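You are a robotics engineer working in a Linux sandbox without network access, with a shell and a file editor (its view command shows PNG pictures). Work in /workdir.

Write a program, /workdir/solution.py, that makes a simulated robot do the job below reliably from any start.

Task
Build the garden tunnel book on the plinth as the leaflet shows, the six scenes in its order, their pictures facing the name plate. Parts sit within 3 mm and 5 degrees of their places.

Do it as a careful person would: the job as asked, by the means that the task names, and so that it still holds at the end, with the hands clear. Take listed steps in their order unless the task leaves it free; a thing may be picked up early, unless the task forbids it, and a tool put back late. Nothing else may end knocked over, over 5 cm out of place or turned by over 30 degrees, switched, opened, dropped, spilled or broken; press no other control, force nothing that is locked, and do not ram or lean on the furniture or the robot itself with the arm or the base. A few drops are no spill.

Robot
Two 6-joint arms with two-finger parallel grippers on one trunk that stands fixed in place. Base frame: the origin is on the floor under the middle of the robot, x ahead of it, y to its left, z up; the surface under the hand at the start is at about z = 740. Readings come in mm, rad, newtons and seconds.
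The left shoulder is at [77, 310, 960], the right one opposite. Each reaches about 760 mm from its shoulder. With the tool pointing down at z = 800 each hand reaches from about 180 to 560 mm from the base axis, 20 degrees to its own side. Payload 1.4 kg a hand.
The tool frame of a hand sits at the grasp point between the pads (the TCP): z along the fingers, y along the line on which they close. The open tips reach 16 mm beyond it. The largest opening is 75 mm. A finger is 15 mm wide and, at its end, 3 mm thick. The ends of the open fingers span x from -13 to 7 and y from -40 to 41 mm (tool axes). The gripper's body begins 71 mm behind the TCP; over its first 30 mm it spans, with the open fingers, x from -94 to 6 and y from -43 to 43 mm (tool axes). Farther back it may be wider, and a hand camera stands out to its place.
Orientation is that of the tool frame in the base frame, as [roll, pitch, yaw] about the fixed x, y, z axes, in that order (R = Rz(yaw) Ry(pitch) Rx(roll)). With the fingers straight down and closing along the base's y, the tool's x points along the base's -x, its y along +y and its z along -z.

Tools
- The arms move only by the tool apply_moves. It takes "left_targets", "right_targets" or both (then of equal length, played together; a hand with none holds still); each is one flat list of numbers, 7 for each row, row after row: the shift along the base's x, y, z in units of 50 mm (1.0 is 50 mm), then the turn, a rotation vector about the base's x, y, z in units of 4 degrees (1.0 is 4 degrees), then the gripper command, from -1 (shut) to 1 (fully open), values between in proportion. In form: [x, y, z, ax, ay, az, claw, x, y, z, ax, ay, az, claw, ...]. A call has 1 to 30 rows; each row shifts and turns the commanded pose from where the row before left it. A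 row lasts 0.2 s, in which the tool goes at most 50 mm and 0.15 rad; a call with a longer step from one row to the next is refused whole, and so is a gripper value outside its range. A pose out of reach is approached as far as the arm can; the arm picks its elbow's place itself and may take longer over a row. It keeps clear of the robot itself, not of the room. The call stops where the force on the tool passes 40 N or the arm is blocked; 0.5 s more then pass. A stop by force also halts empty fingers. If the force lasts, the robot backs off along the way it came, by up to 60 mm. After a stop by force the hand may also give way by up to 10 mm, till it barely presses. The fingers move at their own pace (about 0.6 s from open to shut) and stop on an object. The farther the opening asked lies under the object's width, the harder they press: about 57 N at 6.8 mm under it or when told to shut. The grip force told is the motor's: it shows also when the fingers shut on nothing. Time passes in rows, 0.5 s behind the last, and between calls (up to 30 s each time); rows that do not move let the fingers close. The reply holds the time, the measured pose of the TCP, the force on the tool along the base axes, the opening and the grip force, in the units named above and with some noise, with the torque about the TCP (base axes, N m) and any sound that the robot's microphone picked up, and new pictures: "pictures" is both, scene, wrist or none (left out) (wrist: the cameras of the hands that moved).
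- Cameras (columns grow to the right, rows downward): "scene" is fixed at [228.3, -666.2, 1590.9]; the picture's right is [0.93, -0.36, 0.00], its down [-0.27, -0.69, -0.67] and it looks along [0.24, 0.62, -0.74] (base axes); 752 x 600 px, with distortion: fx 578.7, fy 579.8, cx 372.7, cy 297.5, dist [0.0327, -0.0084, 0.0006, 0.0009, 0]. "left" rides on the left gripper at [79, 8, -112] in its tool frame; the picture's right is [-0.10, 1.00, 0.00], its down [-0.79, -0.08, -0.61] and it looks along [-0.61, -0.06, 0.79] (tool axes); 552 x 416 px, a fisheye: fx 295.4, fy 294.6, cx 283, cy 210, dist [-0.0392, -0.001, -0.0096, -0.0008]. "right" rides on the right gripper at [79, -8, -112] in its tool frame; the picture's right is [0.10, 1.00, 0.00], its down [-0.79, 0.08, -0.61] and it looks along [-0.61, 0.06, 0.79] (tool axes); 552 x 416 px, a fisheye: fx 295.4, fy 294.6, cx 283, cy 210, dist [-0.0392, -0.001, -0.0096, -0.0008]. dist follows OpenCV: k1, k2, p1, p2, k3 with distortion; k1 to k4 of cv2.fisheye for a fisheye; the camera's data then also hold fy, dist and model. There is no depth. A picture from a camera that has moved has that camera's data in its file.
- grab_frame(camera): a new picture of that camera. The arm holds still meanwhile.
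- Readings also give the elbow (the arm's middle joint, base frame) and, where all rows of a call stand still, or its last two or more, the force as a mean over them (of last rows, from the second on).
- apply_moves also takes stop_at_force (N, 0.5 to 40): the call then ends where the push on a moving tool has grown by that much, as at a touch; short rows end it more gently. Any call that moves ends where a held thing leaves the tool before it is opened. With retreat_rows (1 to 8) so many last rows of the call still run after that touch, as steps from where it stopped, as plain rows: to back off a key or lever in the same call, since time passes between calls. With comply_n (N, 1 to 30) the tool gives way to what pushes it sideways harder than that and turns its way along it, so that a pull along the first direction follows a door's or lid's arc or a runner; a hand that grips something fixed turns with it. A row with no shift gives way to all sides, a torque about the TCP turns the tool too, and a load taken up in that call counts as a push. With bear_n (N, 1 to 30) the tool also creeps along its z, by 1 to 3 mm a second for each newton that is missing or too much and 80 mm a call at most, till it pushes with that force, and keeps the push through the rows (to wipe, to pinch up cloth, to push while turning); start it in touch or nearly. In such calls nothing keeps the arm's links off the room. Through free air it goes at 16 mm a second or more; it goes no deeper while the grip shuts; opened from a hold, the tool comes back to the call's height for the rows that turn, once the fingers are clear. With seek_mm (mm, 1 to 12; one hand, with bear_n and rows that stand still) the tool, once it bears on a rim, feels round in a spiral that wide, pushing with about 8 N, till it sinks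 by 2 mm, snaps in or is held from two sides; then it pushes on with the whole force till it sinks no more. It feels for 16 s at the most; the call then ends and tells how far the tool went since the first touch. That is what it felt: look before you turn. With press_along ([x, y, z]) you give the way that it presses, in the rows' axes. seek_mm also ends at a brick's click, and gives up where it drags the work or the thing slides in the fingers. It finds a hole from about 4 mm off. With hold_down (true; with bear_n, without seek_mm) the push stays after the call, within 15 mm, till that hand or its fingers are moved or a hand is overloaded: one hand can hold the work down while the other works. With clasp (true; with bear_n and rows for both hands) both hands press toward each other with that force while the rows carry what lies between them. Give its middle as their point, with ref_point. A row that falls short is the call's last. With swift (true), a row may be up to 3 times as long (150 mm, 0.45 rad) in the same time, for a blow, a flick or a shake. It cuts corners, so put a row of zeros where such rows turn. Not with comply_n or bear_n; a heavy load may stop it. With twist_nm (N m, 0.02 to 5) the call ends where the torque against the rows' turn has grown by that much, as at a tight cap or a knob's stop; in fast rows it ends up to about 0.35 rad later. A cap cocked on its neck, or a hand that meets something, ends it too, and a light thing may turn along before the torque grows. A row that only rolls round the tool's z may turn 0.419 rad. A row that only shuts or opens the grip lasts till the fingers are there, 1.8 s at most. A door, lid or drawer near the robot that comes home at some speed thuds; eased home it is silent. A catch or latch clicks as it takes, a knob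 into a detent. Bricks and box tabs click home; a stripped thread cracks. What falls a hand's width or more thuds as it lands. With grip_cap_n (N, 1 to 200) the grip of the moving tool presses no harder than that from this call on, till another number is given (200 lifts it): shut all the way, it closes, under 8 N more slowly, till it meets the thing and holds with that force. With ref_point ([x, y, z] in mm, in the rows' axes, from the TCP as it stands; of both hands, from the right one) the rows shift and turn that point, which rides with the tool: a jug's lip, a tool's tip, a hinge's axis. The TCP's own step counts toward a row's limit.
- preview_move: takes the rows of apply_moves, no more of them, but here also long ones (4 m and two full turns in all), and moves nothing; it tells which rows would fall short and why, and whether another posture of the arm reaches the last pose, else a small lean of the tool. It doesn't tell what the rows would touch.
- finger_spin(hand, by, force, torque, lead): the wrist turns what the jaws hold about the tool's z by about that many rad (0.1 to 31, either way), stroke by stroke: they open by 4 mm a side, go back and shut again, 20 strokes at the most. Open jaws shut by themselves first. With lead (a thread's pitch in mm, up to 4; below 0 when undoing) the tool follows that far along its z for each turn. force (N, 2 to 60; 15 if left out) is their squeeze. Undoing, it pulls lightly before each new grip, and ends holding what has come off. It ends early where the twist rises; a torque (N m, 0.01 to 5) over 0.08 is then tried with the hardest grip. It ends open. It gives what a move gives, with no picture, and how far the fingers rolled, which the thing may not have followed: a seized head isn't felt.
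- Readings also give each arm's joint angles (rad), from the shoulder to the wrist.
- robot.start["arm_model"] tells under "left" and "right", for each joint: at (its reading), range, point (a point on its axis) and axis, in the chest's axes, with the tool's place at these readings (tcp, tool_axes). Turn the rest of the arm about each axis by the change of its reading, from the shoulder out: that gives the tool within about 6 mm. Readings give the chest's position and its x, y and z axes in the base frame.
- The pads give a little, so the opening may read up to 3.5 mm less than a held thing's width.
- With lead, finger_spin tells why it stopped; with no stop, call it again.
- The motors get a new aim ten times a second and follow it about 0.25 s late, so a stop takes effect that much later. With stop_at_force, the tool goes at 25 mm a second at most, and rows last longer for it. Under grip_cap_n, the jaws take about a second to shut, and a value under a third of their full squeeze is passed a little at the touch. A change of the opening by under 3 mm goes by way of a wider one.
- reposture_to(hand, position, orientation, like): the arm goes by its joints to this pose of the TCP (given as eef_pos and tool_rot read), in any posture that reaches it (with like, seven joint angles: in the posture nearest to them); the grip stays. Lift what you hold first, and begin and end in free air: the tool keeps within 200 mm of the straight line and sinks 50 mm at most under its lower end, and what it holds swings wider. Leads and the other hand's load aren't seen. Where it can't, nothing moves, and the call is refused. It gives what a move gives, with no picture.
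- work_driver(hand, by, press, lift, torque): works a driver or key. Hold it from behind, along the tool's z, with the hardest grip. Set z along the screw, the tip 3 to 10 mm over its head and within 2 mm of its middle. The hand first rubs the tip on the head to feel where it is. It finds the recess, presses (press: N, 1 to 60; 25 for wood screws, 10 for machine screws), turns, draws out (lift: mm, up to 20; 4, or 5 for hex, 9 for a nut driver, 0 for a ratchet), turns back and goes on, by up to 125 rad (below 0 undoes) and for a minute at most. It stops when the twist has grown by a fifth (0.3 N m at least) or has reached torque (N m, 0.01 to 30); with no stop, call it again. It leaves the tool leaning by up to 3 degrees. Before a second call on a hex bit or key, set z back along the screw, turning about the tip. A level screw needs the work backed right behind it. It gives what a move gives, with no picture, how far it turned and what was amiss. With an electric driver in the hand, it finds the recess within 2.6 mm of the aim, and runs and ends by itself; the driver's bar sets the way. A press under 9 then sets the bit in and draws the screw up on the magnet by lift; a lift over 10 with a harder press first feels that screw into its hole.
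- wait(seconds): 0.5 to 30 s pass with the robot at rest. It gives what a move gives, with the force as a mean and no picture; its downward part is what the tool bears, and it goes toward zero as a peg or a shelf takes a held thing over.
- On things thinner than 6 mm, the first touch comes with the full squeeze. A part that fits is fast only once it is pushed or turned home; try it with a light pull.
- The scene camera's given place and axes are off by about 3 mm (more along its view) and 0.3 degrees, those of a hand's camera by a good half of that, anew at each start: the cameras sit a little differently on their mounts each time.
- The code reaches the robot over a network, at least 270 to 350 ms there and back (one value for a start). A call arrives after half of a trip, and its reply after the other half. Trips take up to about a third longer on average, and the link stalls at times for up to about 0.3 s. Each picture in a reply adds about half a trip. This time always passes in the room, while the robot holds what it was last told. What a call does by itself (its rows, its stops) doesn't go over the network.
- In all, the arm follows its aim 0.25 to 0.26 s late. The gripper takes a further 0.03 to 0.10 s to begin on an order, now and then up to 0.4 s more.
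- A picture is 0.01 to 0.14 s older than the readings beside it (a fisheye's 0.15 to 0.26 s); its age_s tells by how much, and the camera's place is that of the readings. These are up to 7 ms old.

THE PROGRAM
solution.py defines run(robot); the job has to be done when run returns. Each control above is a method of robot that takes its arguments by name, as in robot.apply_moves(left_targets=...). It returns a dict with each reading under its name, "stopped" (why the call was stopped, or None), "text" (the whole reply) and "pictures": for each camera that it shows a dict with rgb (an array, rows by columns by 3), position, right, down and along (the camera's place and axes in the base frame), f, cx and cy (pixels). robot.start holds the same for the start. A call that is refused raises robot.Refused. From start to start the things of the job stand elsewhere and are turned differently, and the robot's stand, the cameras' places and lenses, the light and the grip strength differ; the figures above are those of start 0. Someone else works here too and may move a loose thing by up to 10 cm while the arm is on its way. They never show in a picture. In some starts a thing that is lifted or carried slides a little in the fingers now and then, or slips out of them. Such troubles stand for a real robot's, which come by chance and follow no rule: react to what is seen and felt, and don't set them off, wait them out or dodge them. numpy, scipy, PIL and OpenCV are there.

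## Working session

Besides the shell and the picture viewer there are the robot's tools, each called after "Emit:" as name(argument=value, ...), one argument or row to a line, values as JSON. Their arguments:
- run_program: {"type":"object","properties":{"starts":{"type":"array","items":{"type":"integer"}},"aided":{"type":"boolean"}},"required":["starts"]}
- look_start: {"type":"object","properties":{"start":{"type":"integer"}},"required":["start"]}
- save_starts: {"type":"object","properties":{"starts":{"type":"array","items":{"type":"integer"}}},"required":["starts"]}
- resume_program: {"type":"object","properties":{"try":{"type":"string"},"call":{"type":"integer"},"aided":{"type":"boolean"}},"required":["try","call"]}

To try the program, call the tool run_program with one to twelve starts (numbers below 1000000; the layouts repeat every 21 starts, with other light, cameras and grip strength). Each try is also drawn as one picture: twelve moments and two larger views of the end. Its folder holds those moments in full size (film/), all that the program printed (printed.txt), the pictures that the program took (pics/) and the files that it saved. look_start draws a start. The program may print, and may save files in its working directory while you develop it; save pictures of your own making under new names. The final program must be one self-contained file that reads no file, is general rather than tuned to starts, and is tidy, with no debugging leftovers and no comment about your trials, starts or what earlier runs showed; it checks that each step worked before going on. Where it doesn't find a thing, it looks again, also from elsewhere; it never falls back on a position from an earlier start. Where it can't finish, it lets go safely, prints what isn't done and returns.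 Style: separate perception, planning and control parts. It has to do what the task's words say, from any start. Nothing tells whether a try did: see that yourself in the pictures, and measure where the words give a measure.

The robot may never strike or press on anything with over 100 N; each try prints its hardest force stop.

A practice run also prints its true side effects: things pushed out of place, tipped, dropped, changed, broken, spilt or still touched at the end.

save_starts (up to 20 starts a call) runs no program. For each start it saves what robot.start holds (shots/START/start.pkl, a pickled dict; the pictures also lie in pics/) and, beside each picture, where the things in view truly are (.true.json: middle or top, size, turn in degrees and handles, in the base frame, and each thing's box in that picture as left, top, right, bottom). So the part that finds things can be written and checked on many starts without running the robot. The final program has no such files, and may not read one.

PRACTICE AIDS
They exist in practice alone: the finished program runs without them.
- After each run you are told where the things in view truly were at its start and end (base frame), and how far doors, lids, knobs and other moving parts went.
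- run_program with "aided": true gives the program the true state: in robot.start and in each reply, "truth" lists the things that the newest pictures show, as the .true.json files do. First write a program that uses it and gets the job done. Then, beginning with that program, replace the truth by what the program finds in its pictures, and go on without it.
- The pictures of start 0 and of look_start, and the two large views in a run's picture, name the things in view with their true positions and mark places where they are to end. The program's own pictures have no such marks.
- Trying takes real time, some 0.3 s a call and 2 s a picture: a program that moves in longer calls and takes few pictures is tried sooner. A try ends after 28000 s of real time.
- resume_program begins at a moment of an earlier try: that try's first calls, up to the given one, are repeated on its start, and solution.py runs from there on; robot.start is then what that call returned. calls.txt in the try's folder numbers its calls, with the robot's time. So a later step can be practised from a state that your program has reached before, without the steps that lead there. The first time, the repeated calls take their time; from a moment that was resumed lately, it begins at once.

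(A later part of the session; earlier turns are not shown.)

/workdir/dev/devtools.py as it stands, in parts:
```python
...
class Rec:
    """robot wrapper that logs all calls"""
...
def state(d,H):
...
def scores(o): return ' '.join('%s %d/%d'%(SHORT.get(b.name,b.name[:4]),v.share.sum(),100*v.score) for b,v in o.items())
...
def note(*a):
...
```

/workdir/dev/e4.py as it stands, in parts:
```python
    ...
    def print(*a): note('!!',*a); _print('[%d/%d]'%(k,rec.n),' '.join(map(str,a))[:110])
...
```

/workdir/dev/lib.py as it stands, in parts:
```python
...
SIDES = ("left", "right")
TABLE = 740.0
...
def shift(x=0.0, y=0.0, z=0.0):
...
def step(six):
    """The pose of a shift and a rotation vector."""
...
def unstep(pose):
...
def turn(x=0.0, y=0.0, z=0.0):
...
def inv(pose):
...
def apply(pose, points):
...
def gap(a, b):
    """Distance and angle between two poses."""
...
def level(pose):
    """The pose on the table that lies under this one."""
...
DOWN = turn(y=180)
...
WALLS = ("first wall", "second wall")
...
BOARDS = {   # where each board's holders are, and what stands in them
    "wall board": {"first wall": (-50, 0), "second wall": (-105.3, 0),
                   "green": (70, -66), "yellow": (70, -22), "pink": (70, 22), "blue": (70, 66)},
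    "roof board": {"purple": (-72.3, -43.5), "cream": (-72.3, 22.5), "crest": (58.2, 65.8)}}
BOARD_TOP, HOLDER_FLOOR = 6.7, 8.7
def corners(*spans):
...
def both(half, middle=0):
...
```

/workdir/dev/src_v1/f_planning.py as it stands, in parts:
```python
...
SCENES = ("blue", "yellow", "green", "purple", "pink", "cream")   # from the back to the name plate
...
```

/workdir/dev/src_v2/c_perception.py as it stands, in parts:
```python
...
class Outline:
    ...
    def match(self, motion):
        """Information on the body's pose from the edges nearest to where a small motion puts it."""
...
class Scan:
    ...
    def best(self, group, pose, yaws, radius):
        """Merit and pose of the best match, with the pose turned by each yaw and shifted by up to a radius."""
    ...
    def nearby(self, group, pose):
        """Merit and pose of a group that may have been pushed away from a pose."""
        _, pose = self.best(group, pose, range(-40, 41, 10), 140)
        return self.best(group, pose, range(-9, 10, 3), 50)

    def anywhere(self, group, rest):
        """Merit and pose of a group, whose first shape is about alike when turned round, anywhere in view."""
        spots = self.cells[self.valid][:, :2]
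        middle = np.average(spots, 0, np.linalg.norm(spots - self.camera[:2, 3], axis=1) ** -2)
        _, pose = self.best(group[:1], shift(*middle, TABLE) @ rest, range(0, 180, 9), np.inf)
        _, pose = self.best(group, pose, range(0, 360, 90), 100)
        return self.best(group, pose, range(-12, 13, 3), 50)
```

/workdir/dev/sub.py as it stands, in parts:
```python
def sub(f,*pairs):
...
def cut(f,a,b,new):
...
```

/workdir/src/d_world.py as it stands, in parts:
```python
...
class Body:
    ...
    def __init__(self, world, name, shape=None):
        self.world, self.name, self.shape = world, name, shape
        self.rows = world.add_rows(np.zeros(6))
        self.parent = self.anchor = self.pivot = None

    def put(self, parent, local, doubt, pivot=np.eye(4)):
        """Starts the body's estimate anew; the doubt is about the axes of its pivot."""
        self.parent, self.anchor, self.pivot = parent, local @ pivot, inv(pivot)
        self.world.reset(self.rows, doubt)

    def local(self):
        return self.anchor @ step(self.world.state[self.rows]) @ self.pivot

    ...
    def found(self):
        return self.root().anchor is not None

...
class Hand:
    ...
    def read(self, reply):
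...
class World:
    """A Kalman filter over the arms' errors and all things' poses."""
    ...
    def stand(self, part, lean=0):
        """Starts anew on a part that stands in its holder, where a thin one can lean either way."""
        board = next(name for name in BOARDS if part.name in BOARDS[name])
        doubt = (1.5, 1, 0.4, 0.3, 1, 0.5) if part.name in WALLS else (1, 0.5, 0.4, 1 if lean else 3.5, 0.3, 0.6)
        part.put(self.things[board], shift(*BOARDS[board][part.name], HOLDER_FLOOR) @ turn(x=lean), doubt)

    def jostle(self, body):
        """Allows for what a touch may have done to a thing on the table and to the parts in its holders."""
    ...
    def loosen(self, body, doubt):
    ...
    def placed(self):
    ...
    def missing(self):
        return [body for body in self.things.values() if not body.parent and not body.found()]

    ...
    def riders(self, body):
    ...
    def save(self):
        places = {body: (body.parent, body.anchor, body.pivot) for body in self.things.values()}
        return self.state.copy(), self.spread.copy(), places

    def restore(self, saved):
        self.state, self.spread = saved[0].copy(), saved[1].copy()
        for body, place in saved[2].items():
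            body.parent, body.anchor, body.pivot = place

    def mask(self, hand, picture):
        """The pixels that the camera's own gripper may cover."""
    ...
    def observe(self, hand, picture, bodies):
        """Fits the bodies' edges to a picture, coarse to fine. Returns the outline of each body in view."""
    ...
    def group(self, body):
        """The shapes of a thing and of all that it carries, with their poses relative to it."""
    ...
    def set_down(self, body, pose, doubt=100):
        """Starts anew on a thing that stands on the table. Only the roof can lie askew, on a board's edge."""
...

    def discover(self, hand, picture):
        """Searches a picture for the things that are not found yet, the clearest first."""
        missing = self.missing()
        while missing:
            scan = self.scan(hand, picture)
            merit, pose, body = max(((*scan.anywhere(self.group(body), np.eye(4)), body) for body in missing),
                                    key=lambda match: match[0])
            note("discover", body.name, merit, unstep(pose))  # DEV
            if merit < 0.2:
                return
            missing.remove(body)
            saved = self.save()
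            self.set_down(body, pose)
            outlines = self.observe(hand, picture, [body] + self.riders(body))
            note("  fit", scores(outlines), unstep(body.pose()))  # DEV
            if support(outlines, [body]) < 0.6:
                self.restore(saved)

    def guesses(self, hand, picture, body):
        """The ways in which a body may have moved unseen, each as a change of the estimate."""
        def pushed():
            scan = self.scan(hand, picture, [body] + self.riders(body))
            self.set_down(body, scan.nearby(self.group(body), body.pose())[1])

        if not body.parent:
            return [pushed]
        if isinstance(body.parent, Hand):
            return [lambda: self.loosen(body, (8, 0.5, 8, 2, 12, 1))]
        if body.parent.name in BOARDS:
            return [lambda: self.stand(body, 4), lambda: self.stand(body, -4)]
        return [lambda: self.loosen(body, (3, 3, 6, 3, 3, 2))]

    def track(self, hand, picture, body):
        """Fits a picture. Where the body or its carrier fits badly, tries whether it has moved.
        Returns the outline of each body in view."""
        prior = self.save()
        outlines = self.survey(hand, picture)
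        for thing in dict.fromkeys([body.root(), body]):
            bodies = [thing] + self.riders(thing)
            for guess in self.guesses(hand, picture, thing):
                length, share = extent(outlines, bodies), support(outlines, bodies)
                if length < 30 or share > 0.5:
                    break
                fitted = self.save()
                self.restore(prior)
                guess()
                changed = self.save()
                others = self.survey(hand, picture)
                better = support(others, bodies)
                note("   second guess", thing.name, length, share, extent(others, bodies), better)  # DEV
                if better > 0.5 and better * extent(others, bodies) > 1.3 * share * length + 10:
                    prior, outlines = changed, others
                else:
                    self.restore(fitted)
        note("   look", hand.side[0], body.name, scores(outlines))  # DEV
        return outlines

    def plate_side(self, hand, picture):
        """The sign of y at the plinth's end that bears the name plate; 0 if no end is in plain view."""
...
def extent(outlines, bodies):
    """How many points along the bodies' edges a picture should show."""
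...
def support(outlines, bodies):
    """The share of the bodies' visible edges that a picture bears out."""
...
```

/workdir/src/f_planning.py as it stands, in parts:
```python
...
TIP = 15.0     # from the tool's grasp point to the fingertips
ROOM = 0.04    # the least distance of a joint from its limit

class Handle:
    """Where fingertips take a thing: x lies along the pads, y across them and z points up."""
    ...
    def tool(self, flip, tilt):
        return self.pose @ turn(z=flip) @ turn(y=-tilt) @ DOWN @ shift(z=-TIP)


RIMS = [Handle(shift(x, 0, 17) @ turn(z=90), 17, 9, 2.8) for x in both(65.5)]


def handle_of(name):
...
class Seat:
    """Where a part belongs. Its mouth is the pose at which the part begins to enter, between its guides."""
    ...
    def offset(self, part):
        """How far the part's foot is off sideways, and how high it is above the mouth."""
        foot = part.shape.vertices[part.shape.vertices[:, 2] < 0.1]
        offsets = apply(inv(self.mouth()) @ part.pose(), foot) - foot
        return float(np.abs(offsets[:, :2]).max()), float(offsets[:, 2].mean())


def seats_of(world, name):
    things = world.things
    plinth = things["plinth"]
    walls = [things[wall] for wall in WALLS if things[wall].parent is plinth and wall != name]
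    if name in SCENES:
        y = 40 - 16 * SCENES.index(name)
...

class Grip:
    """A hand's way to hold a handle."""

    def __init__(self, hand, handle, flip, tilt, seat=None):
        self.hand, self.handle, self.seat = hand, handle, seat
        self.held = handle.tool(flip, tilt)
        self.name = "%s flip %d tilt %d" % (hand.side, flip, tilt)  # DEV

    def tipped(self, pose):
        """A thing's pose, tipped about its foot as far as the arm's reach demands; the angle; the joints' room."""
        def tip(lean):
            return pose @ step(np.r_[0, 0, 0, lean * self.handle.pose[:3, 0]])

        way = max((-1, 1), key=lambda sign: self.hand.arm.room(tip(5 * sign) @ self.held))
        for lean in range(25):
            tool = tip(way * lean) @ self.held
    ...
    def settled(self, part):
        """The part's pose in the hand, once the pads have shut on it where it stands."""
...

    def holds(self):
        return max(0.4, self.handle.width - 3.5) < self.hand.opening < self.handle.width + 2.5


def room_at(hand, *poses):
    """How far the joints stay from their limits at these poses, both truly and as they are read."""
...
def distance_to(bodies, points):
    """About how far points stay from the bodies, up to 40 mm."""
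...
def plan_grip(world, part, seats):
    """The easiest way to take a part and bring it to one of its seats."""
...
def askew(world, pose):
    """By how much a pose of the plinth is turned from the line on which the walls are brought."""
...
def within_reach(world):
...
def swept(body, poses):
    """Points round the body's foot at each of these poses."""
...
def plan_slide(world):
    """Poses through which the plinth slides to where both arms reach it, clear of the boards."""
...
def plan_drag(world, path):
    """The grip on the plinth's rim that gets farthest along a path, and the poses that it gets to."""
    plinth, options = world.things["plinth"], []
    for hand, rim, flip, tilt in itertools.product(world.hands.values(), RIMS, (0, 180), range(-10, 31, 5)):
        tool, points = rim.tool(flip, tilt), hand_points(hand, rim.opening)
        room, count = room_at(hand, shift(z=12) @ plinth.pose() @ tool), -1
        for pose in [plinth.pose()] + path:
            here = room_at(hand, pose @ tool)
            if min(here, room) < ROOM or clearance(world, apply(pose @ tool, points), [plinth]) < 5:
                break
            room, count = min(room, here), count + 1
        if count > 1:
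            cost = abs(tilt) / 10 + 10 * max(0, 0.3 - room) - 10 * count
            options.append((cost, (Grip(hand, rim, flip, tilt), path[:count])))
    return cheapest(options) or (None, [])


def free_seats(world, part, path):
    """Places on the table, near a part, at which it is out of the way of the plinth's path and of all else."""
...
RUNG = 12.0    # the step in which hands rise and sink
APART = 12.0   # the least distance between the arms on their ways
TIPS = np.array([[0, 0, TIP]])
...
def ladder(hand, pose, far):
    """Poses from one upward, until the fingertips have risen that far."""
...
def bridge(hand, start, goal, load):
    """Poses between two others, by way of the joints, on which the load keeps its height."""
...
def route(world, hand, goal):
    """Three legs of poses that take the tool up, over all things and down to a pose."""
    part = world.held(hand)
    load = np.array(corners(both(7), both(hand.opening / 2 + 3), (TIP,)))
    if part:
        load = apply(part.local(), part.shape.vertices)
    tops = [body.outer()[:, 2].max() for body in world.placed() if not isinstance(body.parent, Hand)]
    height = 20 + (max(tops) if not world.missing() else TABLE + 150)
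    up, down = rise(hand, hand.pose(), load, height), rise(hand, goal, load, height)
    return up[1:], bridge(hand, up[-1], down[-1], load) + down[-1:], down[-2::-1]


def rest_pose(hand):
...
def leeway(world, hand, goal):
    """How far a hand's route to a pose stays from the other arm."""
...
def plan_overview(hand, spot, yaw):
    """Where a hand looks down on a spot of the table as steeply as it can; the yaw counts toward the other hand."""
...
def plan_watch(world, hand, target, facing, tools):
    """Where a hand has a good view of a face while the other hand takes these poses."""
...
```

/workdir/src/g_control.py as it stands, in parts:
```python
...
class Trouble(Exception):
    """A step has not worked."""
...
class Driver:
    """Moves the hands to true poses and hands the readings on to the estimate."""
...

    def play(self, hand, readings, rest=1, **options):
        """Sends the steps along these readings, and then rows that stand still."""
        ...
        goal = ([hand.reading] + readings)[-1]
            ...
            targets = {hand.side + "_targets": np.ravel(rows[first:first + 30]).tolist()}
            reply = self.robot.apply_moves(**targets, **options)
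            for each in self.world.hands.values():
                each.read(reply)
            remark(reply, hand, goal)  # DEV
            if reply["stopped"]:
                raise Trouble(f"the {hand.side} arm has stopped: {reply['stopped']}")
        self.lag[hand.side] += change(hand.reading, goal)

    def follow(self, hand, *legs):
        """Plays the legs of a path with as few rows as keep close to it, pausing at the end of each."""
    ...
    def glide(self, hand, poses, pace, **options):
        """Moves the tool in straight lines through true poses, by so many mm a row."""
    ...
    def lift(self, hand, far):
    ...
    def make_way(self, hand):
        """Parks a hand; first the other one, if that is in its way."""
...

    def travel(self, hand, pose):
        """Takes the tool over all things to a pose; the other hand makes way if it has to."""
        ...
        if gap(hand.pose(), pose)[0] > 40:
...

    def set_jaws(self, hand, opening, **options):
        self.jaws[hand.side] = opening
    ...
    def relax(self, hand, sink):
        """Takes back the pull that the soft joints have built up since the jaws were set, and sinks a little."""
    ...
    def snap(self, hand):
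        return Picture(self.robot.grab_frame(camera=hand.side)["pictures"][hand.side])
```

View /workdir/dev/v/a.png

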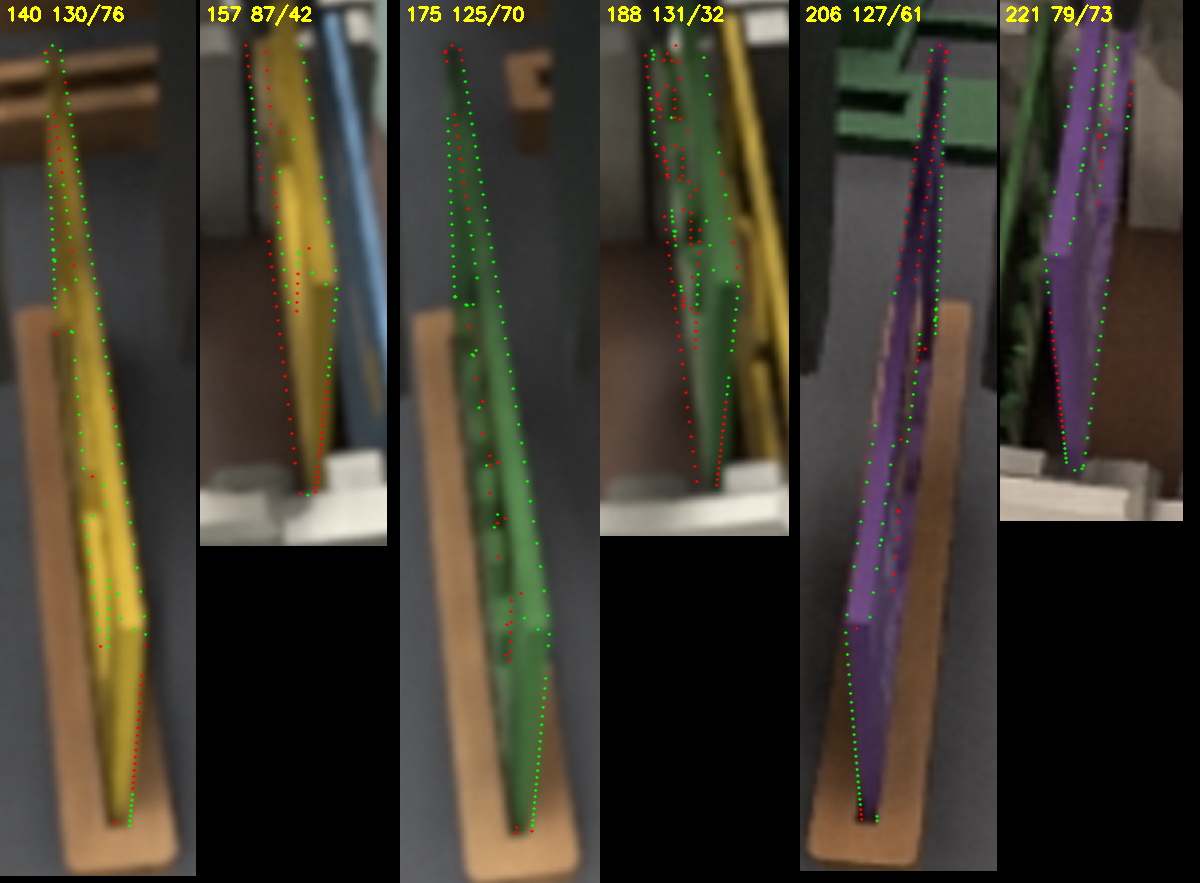

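```bash
cd /workdir && cp -r src dev/src_v3 && cat > dev/p1.py <<'EOF'
import sys; sys.path.insert(0,'/workdir/dev')
from sub import *
# ---- perception
sub('src/c_perception.py',("_, pose = self.best(group, pose, range(-40, 41, 10), 140)","_, pose = self.best(group, pose, range(-90, 90, 10), 140)"))
sub('src/d_world.py',
("""        self.parent = self.anchor = self.pivot = None
""","""        self.parent = self.anchor = self.pivot = self.last_seen = None
"""),
("""    def local(self):
        return self.anchor""","""    def forget(self):
        self.last_seen = self.pose()
        self.parent = self.anchor = None

    def local(self):
        return self.anchor"""),
("""        board = next(name for name in BOARDS if part.name in BOARDS[name])
        doubt = (1.5, 1, 0.4, 0.3, 1, 0.5) if part.name in WALLS else (1, 0.5, 0.4, 1 if lean else 3.5, 0.3, 0.6)
        part.put(self.things[board], shift(*BOARDS[board][part.name], HOLDER_FLOOR) @ turn(x=lean), doubt)
""","""        board, holder = self.holder(part)
        doubt = (1.5, 1, 0.4, 0.3, 1, 0.5) if part.name in WALLS else (1, 0.5, 0.4, 1 if lean else 3.5, 0.3, 0.6)
        part.put(board, holder @ turn(x=lean), doubt)

    def holder(self, part):
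        \"\"\"The board that a part comes on and its place there; none for a thing that comes on the table.\"\"\"
        return next(((self.things[board], shift(*holders[part.name], HOLDER_FLOOR))
                     for board, holders in BOARDS.items() if part.name in holders), None)
"""))
cut('src/d_world.py','    def discover(self','    def guesses(self','''    def confirm(self, hand, picture, body, guess, least):
        """Keeps a guess at a missing body's place only if enough of its edges show and bear it out."""
        saved = self.save()
        guess()
        outlines = self.observe(hand, picture, [body] + self.riders(body))
        note("  fit", scores(outlines), unstep(body.pose()))  # DEV
        if extent(outlines, [body]) < least or support(outlines, [body]) < 0.55:
            self.restore(saved)

    def discover(self, hand, picture):
        """Searches a picture for the missing things that stand on the table, the clearest first."""
        missing = [body for body in self.missing() if not self.holder(body)]
        while missing:
            scan = self.scan(hand, picture)
            merit, pose, body = max(((*scan.anywhere(self.group(body)), body) for body in missing),
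                                    key=lambda match: match[0])
            note("discover", body.name, merit, unstep(pose))  # DEV
            if merit < 0.2:
                return
            if body.name == "plinth" and body.last_seen is not None and gap(pose, body.last_seen)[1] > 90:
                pose = pose @ turn(z=180)   # from above, its two ends look alike
            missing.remove(body)
            self.confirm(hand, picture, body, functools.partial(self.set_down, body, pose), 150)

''')
sub('src/c_perception.py',("def anywhere(self, group, rest):","def anywhere(self, group):"),("shift(*middle, TABLE) @ rest,","shift(*middle, TABLE),"))
sub('src/d_world.py',
('''    def track(self, hand, picture, body):
        """Fits a picture. Where the body or its carrier fits badly, tries whether it has moved.''',
'''    def track(self, hand, picture, *things):
        """Fits a picture. Where one of the things or its carrier fits badly, tries whether it has moved.'''),
("for thing in dict.fromkeys([body.root(), body]):","for thing in dict.fromkeys([thing.root() for thing in things] + list(things)):"),
('note("   look", hand.side[0], body.name, scores(outlines))','note("   look", hand.side[0], things[0].name, scores(outlines))'))
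# ---- planning
sub('src/f_planning.py',
("""RIMS = [Handle(shift(x, 0, 17) @ turn(z=90), 17, 9, 2.8) for x in both(65.5)]
""","""RIMS = [Handle(shift(x, 0, 17) @ turn(z=90), 17, 9, 2.8) for x in both(65.5)]
TAB = Handle(shift(z=89) @ turn(z=90), 8, 11, 8)   # holds a wall that has slid down in the fingers
"""),
("""        return self.pose @ turn(z=flip) @ turn(y=-tilt) @ DOWN @ shift(z=-TIP)
""","""        return self.pose @ turn(z=flip) @ turn(y=-tilt) @ DOWN @ shift(z=-TIP)

    def fits(self, opening):
        return max(EMPTY, self.width - 3.5) < opening < self.width + 2.5
"""),
("""ROOM = 0.04    # the least""","""EMPTY = 0.4    # fingers that are nearer to each other hold nothing
ROOM = 0.04    # the least"""),
("""        return float(np.abs(offsets[:, :2]).max()), float(offsets[:, 2].mean())
""","""        return float(np.abs(offsets[:, :2]).max()), float(offsets[:, 2].mean())

    def holds(self, part):
        if not part.found() or part.parent is not self.carrier:
            return False
        off, above = self.offset(part)
        return off < self.slack + 1.5 and above + self.depth < self.slack + 1.2
"""),
("""class Grip:
    \"\"\"A hand's way to hold a handle.\"\"\"

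    def __init__(self, hand, handle, flip, tilt, seat=None):
        self.hand, self.handle, self.seat = hand, handle, seat
        self.held = handle.tool(flip, tilt)
        self.name = "%s flip %d tilt %d" % (hand.side, flip, tilt)  # DEV
""","""def seated(world, part):
    return part.parent is not None and any(seat.holds(part) for seat in seats_of(world, part.name))


class Grip:
    \"\"\"A hand's way to hold a handle.\"\"\"

    def __init__(self, hand, handle, flip, tilt, seat=None):
        self.hand, self.handle, self.flip, self.tilt, self.seat = hand, handle, flip, tilt, seat
        self.name = "%s flip %d tilt %d" % (hand.side, flip, tilt)  # DEV

    @property
    def held(self):
        \"\"\"The tool's pose on the thing.\"\"\"
        return self.handle.tool(self.flip, self.tilt)
"""),
("""    def holds(self):
        return max(0.4, self.handle.width - 3.5) < self.hand.opening < self.handle.width + 2.5
""","""    def reaches(self, seat, slant):
        \"\"\"Whether the hand can bring its part into a seat, tipped by no more than a slant.\"\"\"
        _, lean, room = self.tipped(seat.mouth())
        return lean <= slant and room > ROOM and room_at(self.hand, seat.pose() @ self.held) > 0
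"""),
("""    for hand, rim, flip, tilt in itertools.product(world.hands.values(), RIMS, (0, 180), range(-10, 31, 5)):
""","""    idle = [hand for hand in world.hands.values() if not world.held(hand)]
    for hand, rim, flip, tilt in itertools.product(idle, RIMS, (0, 180), range(-10, 31, 5)):
"""))
# ---- driver
sub('src/g_control.py',
("""            reply = self.robot.apply_moves(**targets, **options)
""","""            reply = self.call(self.robot.apply_moves, **targets, **options)
"""),
("""    def play(self, hand""","""    def call(self, control, **arguments):
        try:
            return control(**arguments)
        except self.robot.Refused as refusal:
            raise Trouble(f"the robot has refused: {refusal}") from None

    def play(self, hand"""),
("""self.robot.grab_frame(camera=hand.side)""","""self.call(self.robot.grab_frame, camera=hand.side)"""))
cut('src/g_control.py','    def travel(self','    def set_jaws','''    def travel(self, hand, pose, opening=None, legs=3):
        """Takes the tool up, over all things and down to a pose; the other hand makes way if it has to.
        The jaws change only when they are up."""
        if leeway(self.world, hand, pose) < APART:
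            self.make_way(self.world.other(hand))
        path = route(self.world, hand, pose)[:legs]
        if opening is not None and opening != self.jaws[hand.side]:
            self.follow(hand, path.pop(0))
            self.jaws[hand.side] = opening
        self.follow(hand, *path)
        if legs == 3 and gap(hand.pose(), pose)[0] > 40:
            raise Trouble(f"the {hand.side} hand has not got to its place")

''')
sub('src/f_planning.py',("return up[1:], bridge(hand, up[-1], down[-1], load) + down[-1:], down[-2::-1]","return [up[1:], bridge(hand, up[-1], down[-1], load) + down[-1:], down[-2::-1]]"))
EOF
python dev/p1.py && cat > src/h_job.py <<'EOF'


# ---------------------------------------------------------------- control: the job

class Builder:
    """Carries out the leaflet's steps and checks each of them."""
    ORDER = (*WALLS, *SCENES, "roof", "crest")
    TRIES = 6

    def __init__(self, robot):
        self.start = robot.start  # DEV
        self.world = World(robot.start)
        self.driver = Driver(robot, self.world)
        self.hands = list(self.world.hands.values())
        self.plinth = self.world.things["plinth"]
        self.parts = [self.world.things[name] for name in self.ORDER]
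        self.grip = None
        self.homes = {}   # where each part has been taken from

    def steps(self):
        return [self.survey, self.bring_plinth, self.read_plate,
                *(functools.partial(self.fit, part) for part in self.parts), self.inspect]

    def attempt(self, task):
        """Does a step. After a trouble it takes stock and tries again, a few times."""
        for count in range(self.TRIES):
            try:
                if count:
                    self.take_stock()
                return task()
            except Trouble as trouble:
                print(trouble)
        raise Trouble("too many tries")

    # finding things

    def look(self, hand, body, *others):
        """Takes a picture to update the estimate. Returns how well it bears out the body and its carrier."""
        outlines, root = self.world.track(hand, self.driver.snap(hand), body, *others), body.root()
        return support(outlines, [root] + self.world.riders(root))

    def overview(self, hand, spot, yaw):
        """Looks down on a spot: fits the known things, forgets those that are gone and searches for the missing."""
        world, pose = self.world, plan_overview(hand, spot, yaw)
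        if pose is None:
            return
        self.driver.travel(hand, pose, Driver.OPEN)
        picture = self.driver.snap(hand)
        outlines = world.survey(hand, picture)
        note("   view", hand.side[0], scores(outlines))  # DEV
        for body in [body for body in outlines if not body.parent and extent(outlines, [body]) > 150]:
            if support(outlines, [body]) < 0.5 and support(world.track(hand, picture, body), [body]) < 0.3:
                body.forget()
        for part in self.homes:
            for seat in [self.homes[part]] + seats_of(world, part.name):
                if part in world.missing() and seat.carrier and seat.carrier.found():
                    guess = functools.partial(part.put, seat.carrier, seat.local, (1, 1, 3, 3, 2, 1))
                    world.confirm(hand, picture, part, guess, 40)
        world.discover(hand, picture)

    def survey(self):
        """Looks over the table with both hands."""
        for hand in self.hands:
            side = np.sign(hand.arm.base[1])
            for spot, yaw in (((530, 280 * side), 60), ((540, 280 * side), 0), ((450, 0), 70)):
                self.overview(hand, spot, yaw)
        self.search()

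    def search(self):
        """Looks for what is missing, first where it was last, then all over the table."""
        missing = self.world.missing()
        poses = [body.last_seen for body in missing if body.last_seen is not None]
        poses += [self.homes[body].pose() for body in missing if body in self.homes and self.homes[body].found()]
        spots = [pose[:2, 3] for pose in poses] + corners((520, 340), (0, 180, -180, 400, -400))
        for spot, yaw in itertools.product(spots, (30, 80)):
            hand = self.world.hands[SIDES[int(spot[1] < 0)]]
            if self.world.missing():
                self.overview(self.world.other(hand) if self.world.held(hand) else hand, spot, yaw)
        if self.world.missing():
            raise Trouble("cannot find: " + ", ".join(body.name for body in self.world.missing()))

    def take_stock(self):
        """Notes whether a part has left the fingers, and finds again what is lost."""
        for hand in self.hands:
            if self.world.held(hand) and hand.opening < EMPTY:
                self.world.held(hand).forget()
                self.driver.set_jaws(hand, self.grip.handle.opening)
        self.search()

    def watch(self, hand, target, facing):
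        """Takes a picture of a face at the plinth, with the other hand out of the way; none if it can't."""
        other = self.world.other(hand)
        self.driver.make_way(other)
        view = plan_watch(self.world, hand, target, facing, [rest_pose(other)])
        if view is None:
            return None
        self.driver.travel(hand, view, Driver.OPEN)
        return self.driver.snap(hand)

    def read_plate(self):
        """Finds the end of the plinth that bears the name plate."""
        pose = self.plinth.pose()
        for hand in sorted(self.hands, key=lambda hand: -abs(pose[:2, 1] @ (pose[:2, 3] - hand.arm.base[:2]))):
            picture = self.watch(hand, pose[:3, 3], pose[:3, 1])
            if picture and support(self.world.track(hand, picture, self.plinth), [self.plinth]) > 0.5:
                side = self.world.plate_side(hand, picture)
                if side:
                    self.plinth.pivot = self.plinth.pivot @ turn(z=180 * (side > 0))
                    return
        self.plinth.forget()
        raise Trouble("cannot see the name plate")

    def inspect(self):
        """Looks at the finished book with both hands and puts right what is out of place."""
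        for part in self.parts:
            self.world.loosen(part, (0.3, 0.3, 0.5, 0.3, 0.3, 0.3))
        for hand in reversed(self.hands):
            pose = self.plinth.pose()
            picture = self.watch(hand, pose[:3, 3] + (0, 0, 90), pose[:3, 1])
            if picture:
                self.world.track(hand, picture, *self.parts[-2:])
        note("final", *(f"{part.name} {unstep(inv(self.plinth.pose()) @ part.pose())}\n" for part in self.parts))  # DEV
        crest = self.parts[-1]
        self.fit(crest)
        if self.undone():
            raise Trouble("out of place: " + ", ".join(self.undone()))

    def undone(self):
        return [part.name for part in self.parts if not seated(self.world, part)]

    # taking hold

    def aim(self, body, grip):
        """Looks at a thing from above its handle. Returns where the fingertips are, in the handle's axes."""
        hand, before = grip.hand, body.pose() @ grip.handle.pose
        if self.look(hand, body) < 0.35:
            body.root().forget()
            raise Trouble(f"the {body.name} is not where it was")
        if gap(before, body.pose() @ grip.handle.pose)[0] > 25:
            raise Trouble(f"the {body.name} has been moved")
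        off = apply(inv(body.pose() @ grip.handle.pose) @ hand.pose(), TIPS)[0]
        note("   aim", off, "lean", unstep(body.local())[3], "joints", hand.joints)  # DEV
        return off

    def seize(self, body, grip, squeeze):
        """Brings the fingers down on both sides of a handle and shuts them; gently, if that tips the thing."""
        hand, handle, driver = grip.hand, grip.handle, self.driver

        def rungs(above):
            return ladder(hand, body.pose() @ grip.held, handle.below + above)[::-1]

        def centred():
            off = self.aim(body, grip)
            return np.hypot(off[0] / 2, off[1]) < handle.play / 2

        driver.travel(hand, rungs(3 + RUNG)[0], handle.opening)
        sure = centred() and handle.play > 5
        for _ in range(4):
            driver.follow(hand, rungs(3)[:1])
            if sure or centred():
                break
        driver.glide(hand, rungs(3)[1:], 1.2 * RUNG)
        if self.aim(body, grip)[2] > 7:
            driver.lift(hand, RUNG)
            raise Trouble(f"the fingers have not got round the {body.name}")
        pose, lean, _ = grip.tipped(body.pose())
        tool = pose @ grip.held
        note("   closing lean", lean, "abs", unstep(inv(body.root().pose()) @ tool @ inv(grip.held))[3])  # DEV
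        if np.linalg.norm(unstep(inv(tool) @ hand.pose())[:3] / (2, 1, 1.5)) > 1.4:
            driver.glide(hand, [tool], 4)
        driver.set_jaws(hand, 0, grip_cap_n=8 if lean > 2 else squeeze)
        note("   shut", hand.opening, unstep(inv(tool) @ hand.pose()))  # DEV
        if not handle.fits(hand.opening):
            driver.set_jaws(hand, handle.opening)
            raise Trouble(f"the fingers have missed the {body.name}")
        return lean > 2

    def take(self, part, grip):
        note("take", part.name, grip.name)  # DEV
        hand, carrier = grip.hand, part.root()
        self.grip = grip
        try:
            gently = self.seize(part, grip, 30)
            holder = self.world.holder(part)
            self.homes[part] = Seat(*holder, 14) if holder else Seat(None, part.pose(), 0, slack=8)
            part.put(hand, grip.settled(part), (1.5, 0.4, 1.5, 1.5, 2, 0.8), grip.handle.pose)
        finally:
            self.world.jostle(carrier)
        self.driver.glide(hand, [shift(z=10) @ hand.pose()], 5, rest=0)
        self.driver.lift(hand, RUNG)
        if gently:
            self.driver.set_jaws(hand, 0, grip_cap_n=30)
        self.check_hold(part)
        self.look(hand, part)

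    def check_hold(self, part):
        """Feels whether a part is still held. A wall that has slid down is held by its thinner top."""
        grip, hand = self.grip, self.grip.hand
        if hand.opening < EMPTY:
            raise Trouble(f"the {part.name} has slipped out")
        if part.name in WALLS and grip.handle is not TAB and TAB.fits(hand.opening):
            print(f"the {part.name} has slid down in the fingers")
            grip.handle = TAB
            part.put(hand, inv(grip.held), (3, 0.4, 3, 1.5, 4, 0.8), TAB.pose)
            self.look(hand, part)

    # the plinth

    def bring_plinth(self):
        """Slides the plinth to where the arms reach all of its seats. The roof is set aside if it is in the way."""
        roof = self.world.things["roof"]
        for _ in range(5):
            if within_reach(self.world):
                return
            path = plan_slide(self.world)
            if roof.parent in self.hands or not roof.parent and distance_to([roof], swept(self.plinth, path)) < 8:
                self.move(roof, free_seats(self.world, roof, path))
            else:
                self.drag(path)
        raise Trouble("the plinth is not within reach")

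    def drag(self, path):
        grip, path = plan_drag(self.world, path)
        if not grip:
            raise Trouble("no hand reaches the plinth")
        note("drag", grip.name, len(path), unstep(path[-1]))  # DEV
        hand, driver = grip.hand, self.driver
        driver.make_way(self.world.other(hand))
        self.seize(self.plinth, grip, 200)
        held = inv(hand.pose()) @ self.plinth.pose()

        def place():
            return level(hand.pose() @ held)

        try:
            driver.glide(hand, [shift(z=12) @ hand.pose()], 6)   # takes most of the weight off the table
            for poses in (path, path[-1:], path[-1:]):
                far, angle = gap(place(), path[-1])
                note("   drag", far, angle, driver.lag[hand.side], hand.opening)  # DEV
                if far > 6 or angle > 3:
                    driver.glide(hand, [pose @ inv(place()) @ hand.pose() for pose in poses], 12)
        finally:
            if hand.opening > EMPTY:
                driver.relax(hand, 4)
            self.world.set_down(self.plinth, place(), 8)
            driver.set_jaws(hand, grip.handle.opening)
            driver.lift(hand, 6 * RUNG)
        if self.look(hand, self.plinth) < 0.4:
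            self.plinth.forget()
            raise Trouble("the plinth is not where it was left")
        note("   dragged", unstep(self.plinth.pose()), askew(self.world, self.plinth.pose()))  # DEV

    # putting parts in

    def fit(self, part):
        """Brings a part to its place in the book, unless it is there."""
        if seated(self.world, part):
            return
        if part.parent in self.hands and not self.grip.reaches(self.grip.seat, 12):
            self.bring_plinth()
        self.move(part, seats_of(self.world, part.name))

    def move(self, part, seats):
        if part.parent not in self.hands:
            grip = plan_grip(self.world, part, seats)
            if not grip:
                if seats and seats[0].carrier:
                    self.bring_plinth()
                raise Trouble(f"no hand has reached both the {part.name} and its place")
            self.take(part, grip)
        self.insert(part, self.grip)

    def post(self, grip):
        """Sets the idle hand where its camera sees the part go in."""
        watcher, mouth = self.world.other(grip.hand), grip.seat.mouth()
        tools = [mouth @ shift(z=z) @ grip.held for z in (-grip.seat.depth, 40)]
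        pose = plan_watch(self.world, watcher, mouth[:3, 3] + (0, 0, 10), (mouth @ grip.handle.pose)[:3, 1], tools)
        if pose is not None and gap(pose, watcher.pose())[0] > 25:
            self.driver.travel(watcher, pose, Driver.OPEN)

    def measure(self, part, grip, doubt=None):
        """Looks at a held part and its seat with both cameras. Returns its offset from the seat's mouth."""
        self.check_hold(part)
        if doubt:
            self.world.loosen(part, doubt)
        seat, before = grip.seat, grip.seat.mouth()
        carriers = [seat.carrier.root()] if seat.carrier else []
        for hand in (self.world.other(grip.hand), grip.hand):
            self.look(hand, part, *carriers)
        note("  offset", *seat.offset(part), unstep(inv(seat.mouth()) @ part.pose()), "in hand", unstep(inv(grip.handle.pose) @ grip.held @ part.local() @ grip.handle.pose))  # DEV
        if gap(before, seat.mouth())[0] > 15:
            raise Trouble(f"the {part.name}'s place has been moved")
        return seat.offset(part)

    def insert(self, part, grip):
        """Carries a held part over its seat, lines it up by sight and lowers it in."""
        hand, seat, driver = grip.hand, grip.seat, self.driver

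        def goal(height):
            return grip.tipped(seat.mouth() @ shift(z=height))[0] @ inv(part.local())

        for legs in (1, 2, 3):
            self.check_hold(part)
            driver.travel(hand, goal(14), legs=legs)
        self.post(grip)
        self.measure(part, grip, (2, 0.2, 2, 0.5, 3, 0.3))
        for height in (6, 2.5, 2.5, 2.5, 2.5):
            driver.glide(hand, [goal(height)], 4)
            off, above = self.measure(part, grip)
            if off < seat.slack and above < 5:
                break
        for height, pace in ((-min(12, seat.depth - 3), 3), (-seat.depth - 0.7, 8)):
            driver.glide(hand, [goal(height)], pace)
            off, above = self.measure(part, grip, (0.5, 0.1, 1, 0.3, 1, 0.2))
            if above > max(height, -seat.depth) + 6:
                raise Trouble(f"the {part.name} has not gone in")
        if above > 1.2 - seat.depth:
            driver.glide(hand, [goal(-seat.depth - 1.5)], 3)
        self.release(part, grip)

    def release(self, part, grip):
        hand, seat = grip.hand, grip.seat
        self.driver.set_jaws(hand, grip.handle.width + 7)
        part.put(seat.carrier, seat.local, np.array([1, 1, 1.2, 0.8, 0.8, 0.5]) * seat.slack)
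        self.driver.lift(hand, grip.handle.below + 24)
        seen = self.look(self.world.other(hand), part)  # DEV
        self.look(self.world.other(hand), part)  # FINAL
        note("  seated", seen, seat.offset(part)[0], seat.offset(part)[1] + seat.depth, unstep(inv(seat.local) @ part.local()))  # DEV
        if not seat.holds(part):
            raise Trouble(f"the {part.name} is not seated")

    # ending

    def let_go(self):
        """Puts a part that is still held back where it was taken from."""
        for hand in self.hands:
            part = self.world.held(hand)
            if part:
                self.grip.seat = self.homes[part]
                try:
                    self.insert(part, self.grip)
                except Trouble as trouble:
                    print(trouble)
                    self.driver.set_jaws(hand, self.grip.handle.opening)
                    part.forget()

    def withdraw(self):
        self.let_go()
        for hand in self.hands:
            self.driver.make_way(hand)


def run(robot):
    builder = Builder(robot)
    try:
        for task in builder.steps():
            builder.attempt(task)
    except Trouble:
        print("not done: " + ", ".join(builder.undone() or ["the last check"]))
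    try:
        builder.attempt(builder.withdraw)
    except Trouble:
        print("not done: taking the hands clear")
EOF
cat dev/build.py
```

```text
"""build.py [experiment.py]: concatenates src into dev/lib.py and solution.py"""
import sys,glob,re
src=''.join(open(f).read() for f in sorted(glob.glob('/workdir/src/[a-z]_*.py')))
open('/workdir/dev/lib.py','w').write(src)
if len(sys.argv)>1:
    if sys.argv[1]=='final': out=''.join(l for l in src.splitlines(True) if not l.rstrip().endswith('# DEV'))
    else: out=src+'\n\n'+'\n\n'.join(open(f).read() for f in sys.argv[1:])
    open('/workdir/solution.py','w').write(out)
```

```bash
cd /workdir && cat > dev/p2.py <<'EOF'
import sys; sys.path.insert(0,'/workdir/dev')
from sub import *
sub('src/d_world.py',
("""        self.parent = self.anchor = self.pivot = self.last_seen = None
""","""        self.parent = self.anchor = self.pivot = None
        self.lost = True
"""),
("""        self.parent, self.anchor, self.pivot = parent, local @ pivot, inv(pivot)
""","""        self.parent, self.anchor, self.pivot, self.lost = parent, local @ pivot, inv(pivot), False
"""),
("""        self.last_seen = self.pose()
        self.parent = self.anchor = None
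""","""        \"\"\"Marks the body as missing; its pose stays the one that it had last.\"\"\"
        self.put(None, self.pose(), np.zeros(6))
        self.lost = True
"""),
("return self.root().anchor is not None","return not self.root().lost"),
("if not body.parent and not body.found()]","if body.lost]"),
("places = {body: (body.parent, body.anchor, body.pivot) for","places = {body: (body.parent, body.anchor, body.pivot, body.lost) for"),
("body.parent, body.anchor, body.pivot = place","body.parent, body.anchor, body.pivot, body.lost = place"),
("body.last_seen is not None and gap(pose, body.last_seen)[1] > 90","body.anchor is not None and gap(pose, body.pose())[1] > 90"))
sub('src/f_planning.py',
("""    return part.parent is not None and any(seat.holds(part) for seat in seats_of(world, part.name))
""","""    return part.root().name == "plinth" and any(seat.holds(part) for seat in seats_of(world, part.name))
"""),
("if not part.found() or part.parent is not self.carrier:","if part.parent is not self.carrier:"),
("""    idle = [hand for hand in world.hands.values() if not world.held(hand)]
    for hand, rim, flip, tilt in itertools.product(idle, RIMS""","""    for hand, rim, flip, tilt in itertools.product(world.hands.values(), RIMS"""))
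sub('src/g_control.py',
("""            if reply["stopped"]:
""","""            if reply["stopped"]:
                self.lag[hand.side] = np.zeros(6)
"""))
sub('src/h_job.py',
("if part in world.missing() and seat.carrier","if part.lost and seat.carrier"),
("""        missing = self.world.missing()
        poses = [body.last_seen for body in missing if body.last_seen is not None]
        poses += [self.homes[body].pose() for body in missing if body in self.homes and self.homes[body].found()]
        spots = [pose[:2, 3] for pose in poses] + corners((520, 340), (0, 180, -180, 400, -400))
        for spot, yaw in itertools.product(spots, (30, 80)):
""","""        spots = [body.pose()[:2, 3] for body in self.world.missing() if body.anchor is not None]
        for spot, yaw in itertools.product(spots + corners((520, 340), (0, 180, -180, 400, -400)), (30, 80)):
"""),
("""        seen = self.look(self.world.other(hand), part)  # DEV
        self.look(self.world.other(hand), part)  # FINAL
        note("  seated", seen, seat""","""        self.look(self.world.other(hand), part)
        note("  seated", 1, seat"""),
("""self.grip.reaches(self.grip.seat, 12):
            self.bring_plinth()
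""","""self.grip.reaches(self.grip.seat, 12):
            self.put_back(part)
"""),
("""        crest = self.parts[-1]
        self.fit(crest)
""","""        self.fit(self.parts[-1])
"""))
cut('src/h_job.py','    # ending',None,'''    def put_back(self, part):
        """Returns a held part to where it was taken from; failing that, lets go of it there."""
        self.grip.seat = self.homes[part]
        try:
            self.insert(part, self.grip)
        except Trouble:
            self.driver.set_jaws(self.grip.hand, self.grip.handle.opening)
            part.forget()
            raise

    def withdraw(self):
        """Empties the hands and takes them clear."""
        held = [part for part in self.parts if part.parent in self.hands]
        for action, what in [(self.put_back, part) for part in held] + [(self.driver.make_way, hand) for hand in self.hands]:
            try:
                action(what)
            except Trouble as trouble:
                print(trouble)


def run(robot):
    builder = Builder(robot)
    try:
        for task in builder.steps():
            builder.attempt(task)
    except Trouble:
        print("not done: " + ", ".join(builder.undone() or ["the last check"]))
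    builder.withdraw()
''')
EOF
python dev/p2.py && cat > dev/e4.py <<'EOF'
def dump(b,rec,k):
    w=b.world; nm=lambda x:getattr(x,'name',getattr(x,'side',None))
    pickle.dump(dict(k=k,n=rec.n,state=w.state,spread=w.spread,jaws=b.driver.jaws,start=b.start,things={k:(nm(t.parent),t.anchor,t.pivot) for k,t in w.things.items()}),open('%02d.ck'%k,'wb'))
def load(path,rec):
    c=pickle.load(open(path,'rb')); now=rec.start; rec.start=c['start']; rec.n=c['n']; b=Builder(rec); w=b.world
    for H in b.hands: H.read(now)
    b.driver.jaws=c['jaws']; w.state,w.spread=c['state'],c['spread']
    for k,(p,a,pv) in c['things'].items(): t=w.things[k]; t.pivot=pv; t.parent=w.things.get(p) or w.hands.get(p); t.anchor=a; t.lost=a is None
    return b,c['k']
def record_views(rec):
    VV={}
    def snapshot(w,H): return dict(cam=H.camera.pose(),tool=H.pose(),poses={b.name:b.pose() for b in w.placed()},held={b.name:b.parent.side for b in w.placed() if hasattr(b.parent,'side')},parents={b.name:getattr(b.parent,'name',None) for b in w.placed()},
        grip={'%s%d'%(h.side,k):b.pose() for h in w.hands.values() for k,b in enumerate([h]+h.fingers)},errors=w.state[H.rows].copy(),foot=w.state[H.foot.rows].copy(),joints=H.joints.copy())
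    def hook(name):
        old=getattr(World,name)
        def f(w,H,pic,*a):
            i=len(rec.log)-1
            if i not in VV: VV[i]=dict(i=i,n=rec.n,tag=rec.tag,side=H.side,before=snapshot(w,H),mask=np.packbits(w.mask(H,pic)))
            r=old(w,H,pic,*a); VV[i].update(snapshot(w,H)); return r
        setattr(World,name,f)
    for n in ('survey','track','discover'): hook(n)
    return VV
RESUME=None; LAST=99; SETUP=None
def run(robot):
    global NOTES,print
    NOTES=open('notes.txt','w'); k=0
    def print(*a): note('!!',*a); _print('[%d/%d]'%(k,rec.n),' '.join(map(str,a))[:100])
    rec=Rec(robot); VV=record_views(rec)
    b,first=load(RESUME,rec) if RESUME else (Builder(rec),0)
    if SETUP: SETUP(b,rec)
    try:
        try:
            for k,task in list(enumerate(b.steps()))[first:LAST]:
                note('== step',k,'call',rec.n,'t',rec.last['time_s'],'real',round(time.time()-rec.t0),'cpu',round(time.process_time())); dump(b,rec,k); rec.tag=k
                b.attempt(task)
        except Trouble: print('NOT DONE',b.undone())
        if LAST==99: b.withdraw()
    finally:
        pickle.dump(rec.log,open('log.pkl','wb')); pickle.dump(list(VV.values()),open('views.pkl','wb'))
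        for t in b.world.placed(): note(t.name,unstep(t.pose()))
EOF
python dev/build.py dev/devtools.py dev/e4.py dev/cfg.py && python -c "
import ast;ast.parse(open('/workdir/solution.py').read())" && python -m pyflakes solution.py 2>&1 | head; grep -n "holds()\|\.seats\b\|Driver.OPEN" src/*.py; df -h /workdir | tail -1; du -sh runs; cat dev/t16.py
```

```text
python3.13: No module named pyflakes
src/h_job.py:47:        self.driver.travel(hand, pose, Driver.OPEN)
src/h_job.py:94:        self.driver.travel(hand, view, Driver.OPEN)
src/h_job.py:275:            self.driver.travel(watcher, pose, Driver.OPEN)
/dev/vda        252G  5.2G   77G   7% /
3.3G	runs
exec(open('/workdir/dev/D.py').read())
for k in range(int(sys.argv[1]),int(sys.argv[2])):
  for err in map(float,sys.argv[3:]):
    st,T=shot(k); w=truth_world(st,list(T.values())); P=w.things['plinth']; roof=w.things['roof']; t=time.time(); line='%d %+.0f '%(k,err)
    for H in w.hands.values(): w.state[H.rows[3]]=err
    w.state=w.state.copy()
    for it in range(4):
        if within_reach(w): break
        path=plan_slide(w); dr=distance_to([roof],swept(P,path))
        if dr<8:
            g=plan_grip(w,roof,free_seats(w,roof,path)); line+='roof %s -> %s '%(g.name,unstep(g.seat.local)[[0,1,5]].round()); w.set_down(roof,g.seat.local)
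        else:
            g,p=plan_drag(w,path); line+='drag %s n%d; '%(g and g.name,len(p))
            if not g: break
            w.set_down(P,p[-1])
    for n in Builder.ORDER:
        g=plan_grip(w,w.things[n],seats_of(w,n))
        if not g: line+=n+' NONE; '; break
        M=g.seat.mouth(); v=plan_watch(w,w.other(g.hand),M[:3,3]+(0,0,10),(M@g.handle.pose)[:3,1],[M@shift(z=z)@g.held for z in (-g.seat.depth,40)]); lean=g.tipped(w.things[n].pose())[1]; sl=g.tipped(M)[1]
        line+='%s %s%s%s; '%(n[:3],g.name,' /%d/%d'%(lean,sl) if lean or sl else '','' if v is not None else ' NOVIEW'); w.things[n].put(g.seat.carrier,g.seat.local,np.ones(6))
    print(line.replace('flip ','').replace('tilt ','').replace('left ','L').replace('right ','R'),'%.0fs'%(time.time()-t),flush=True)
```

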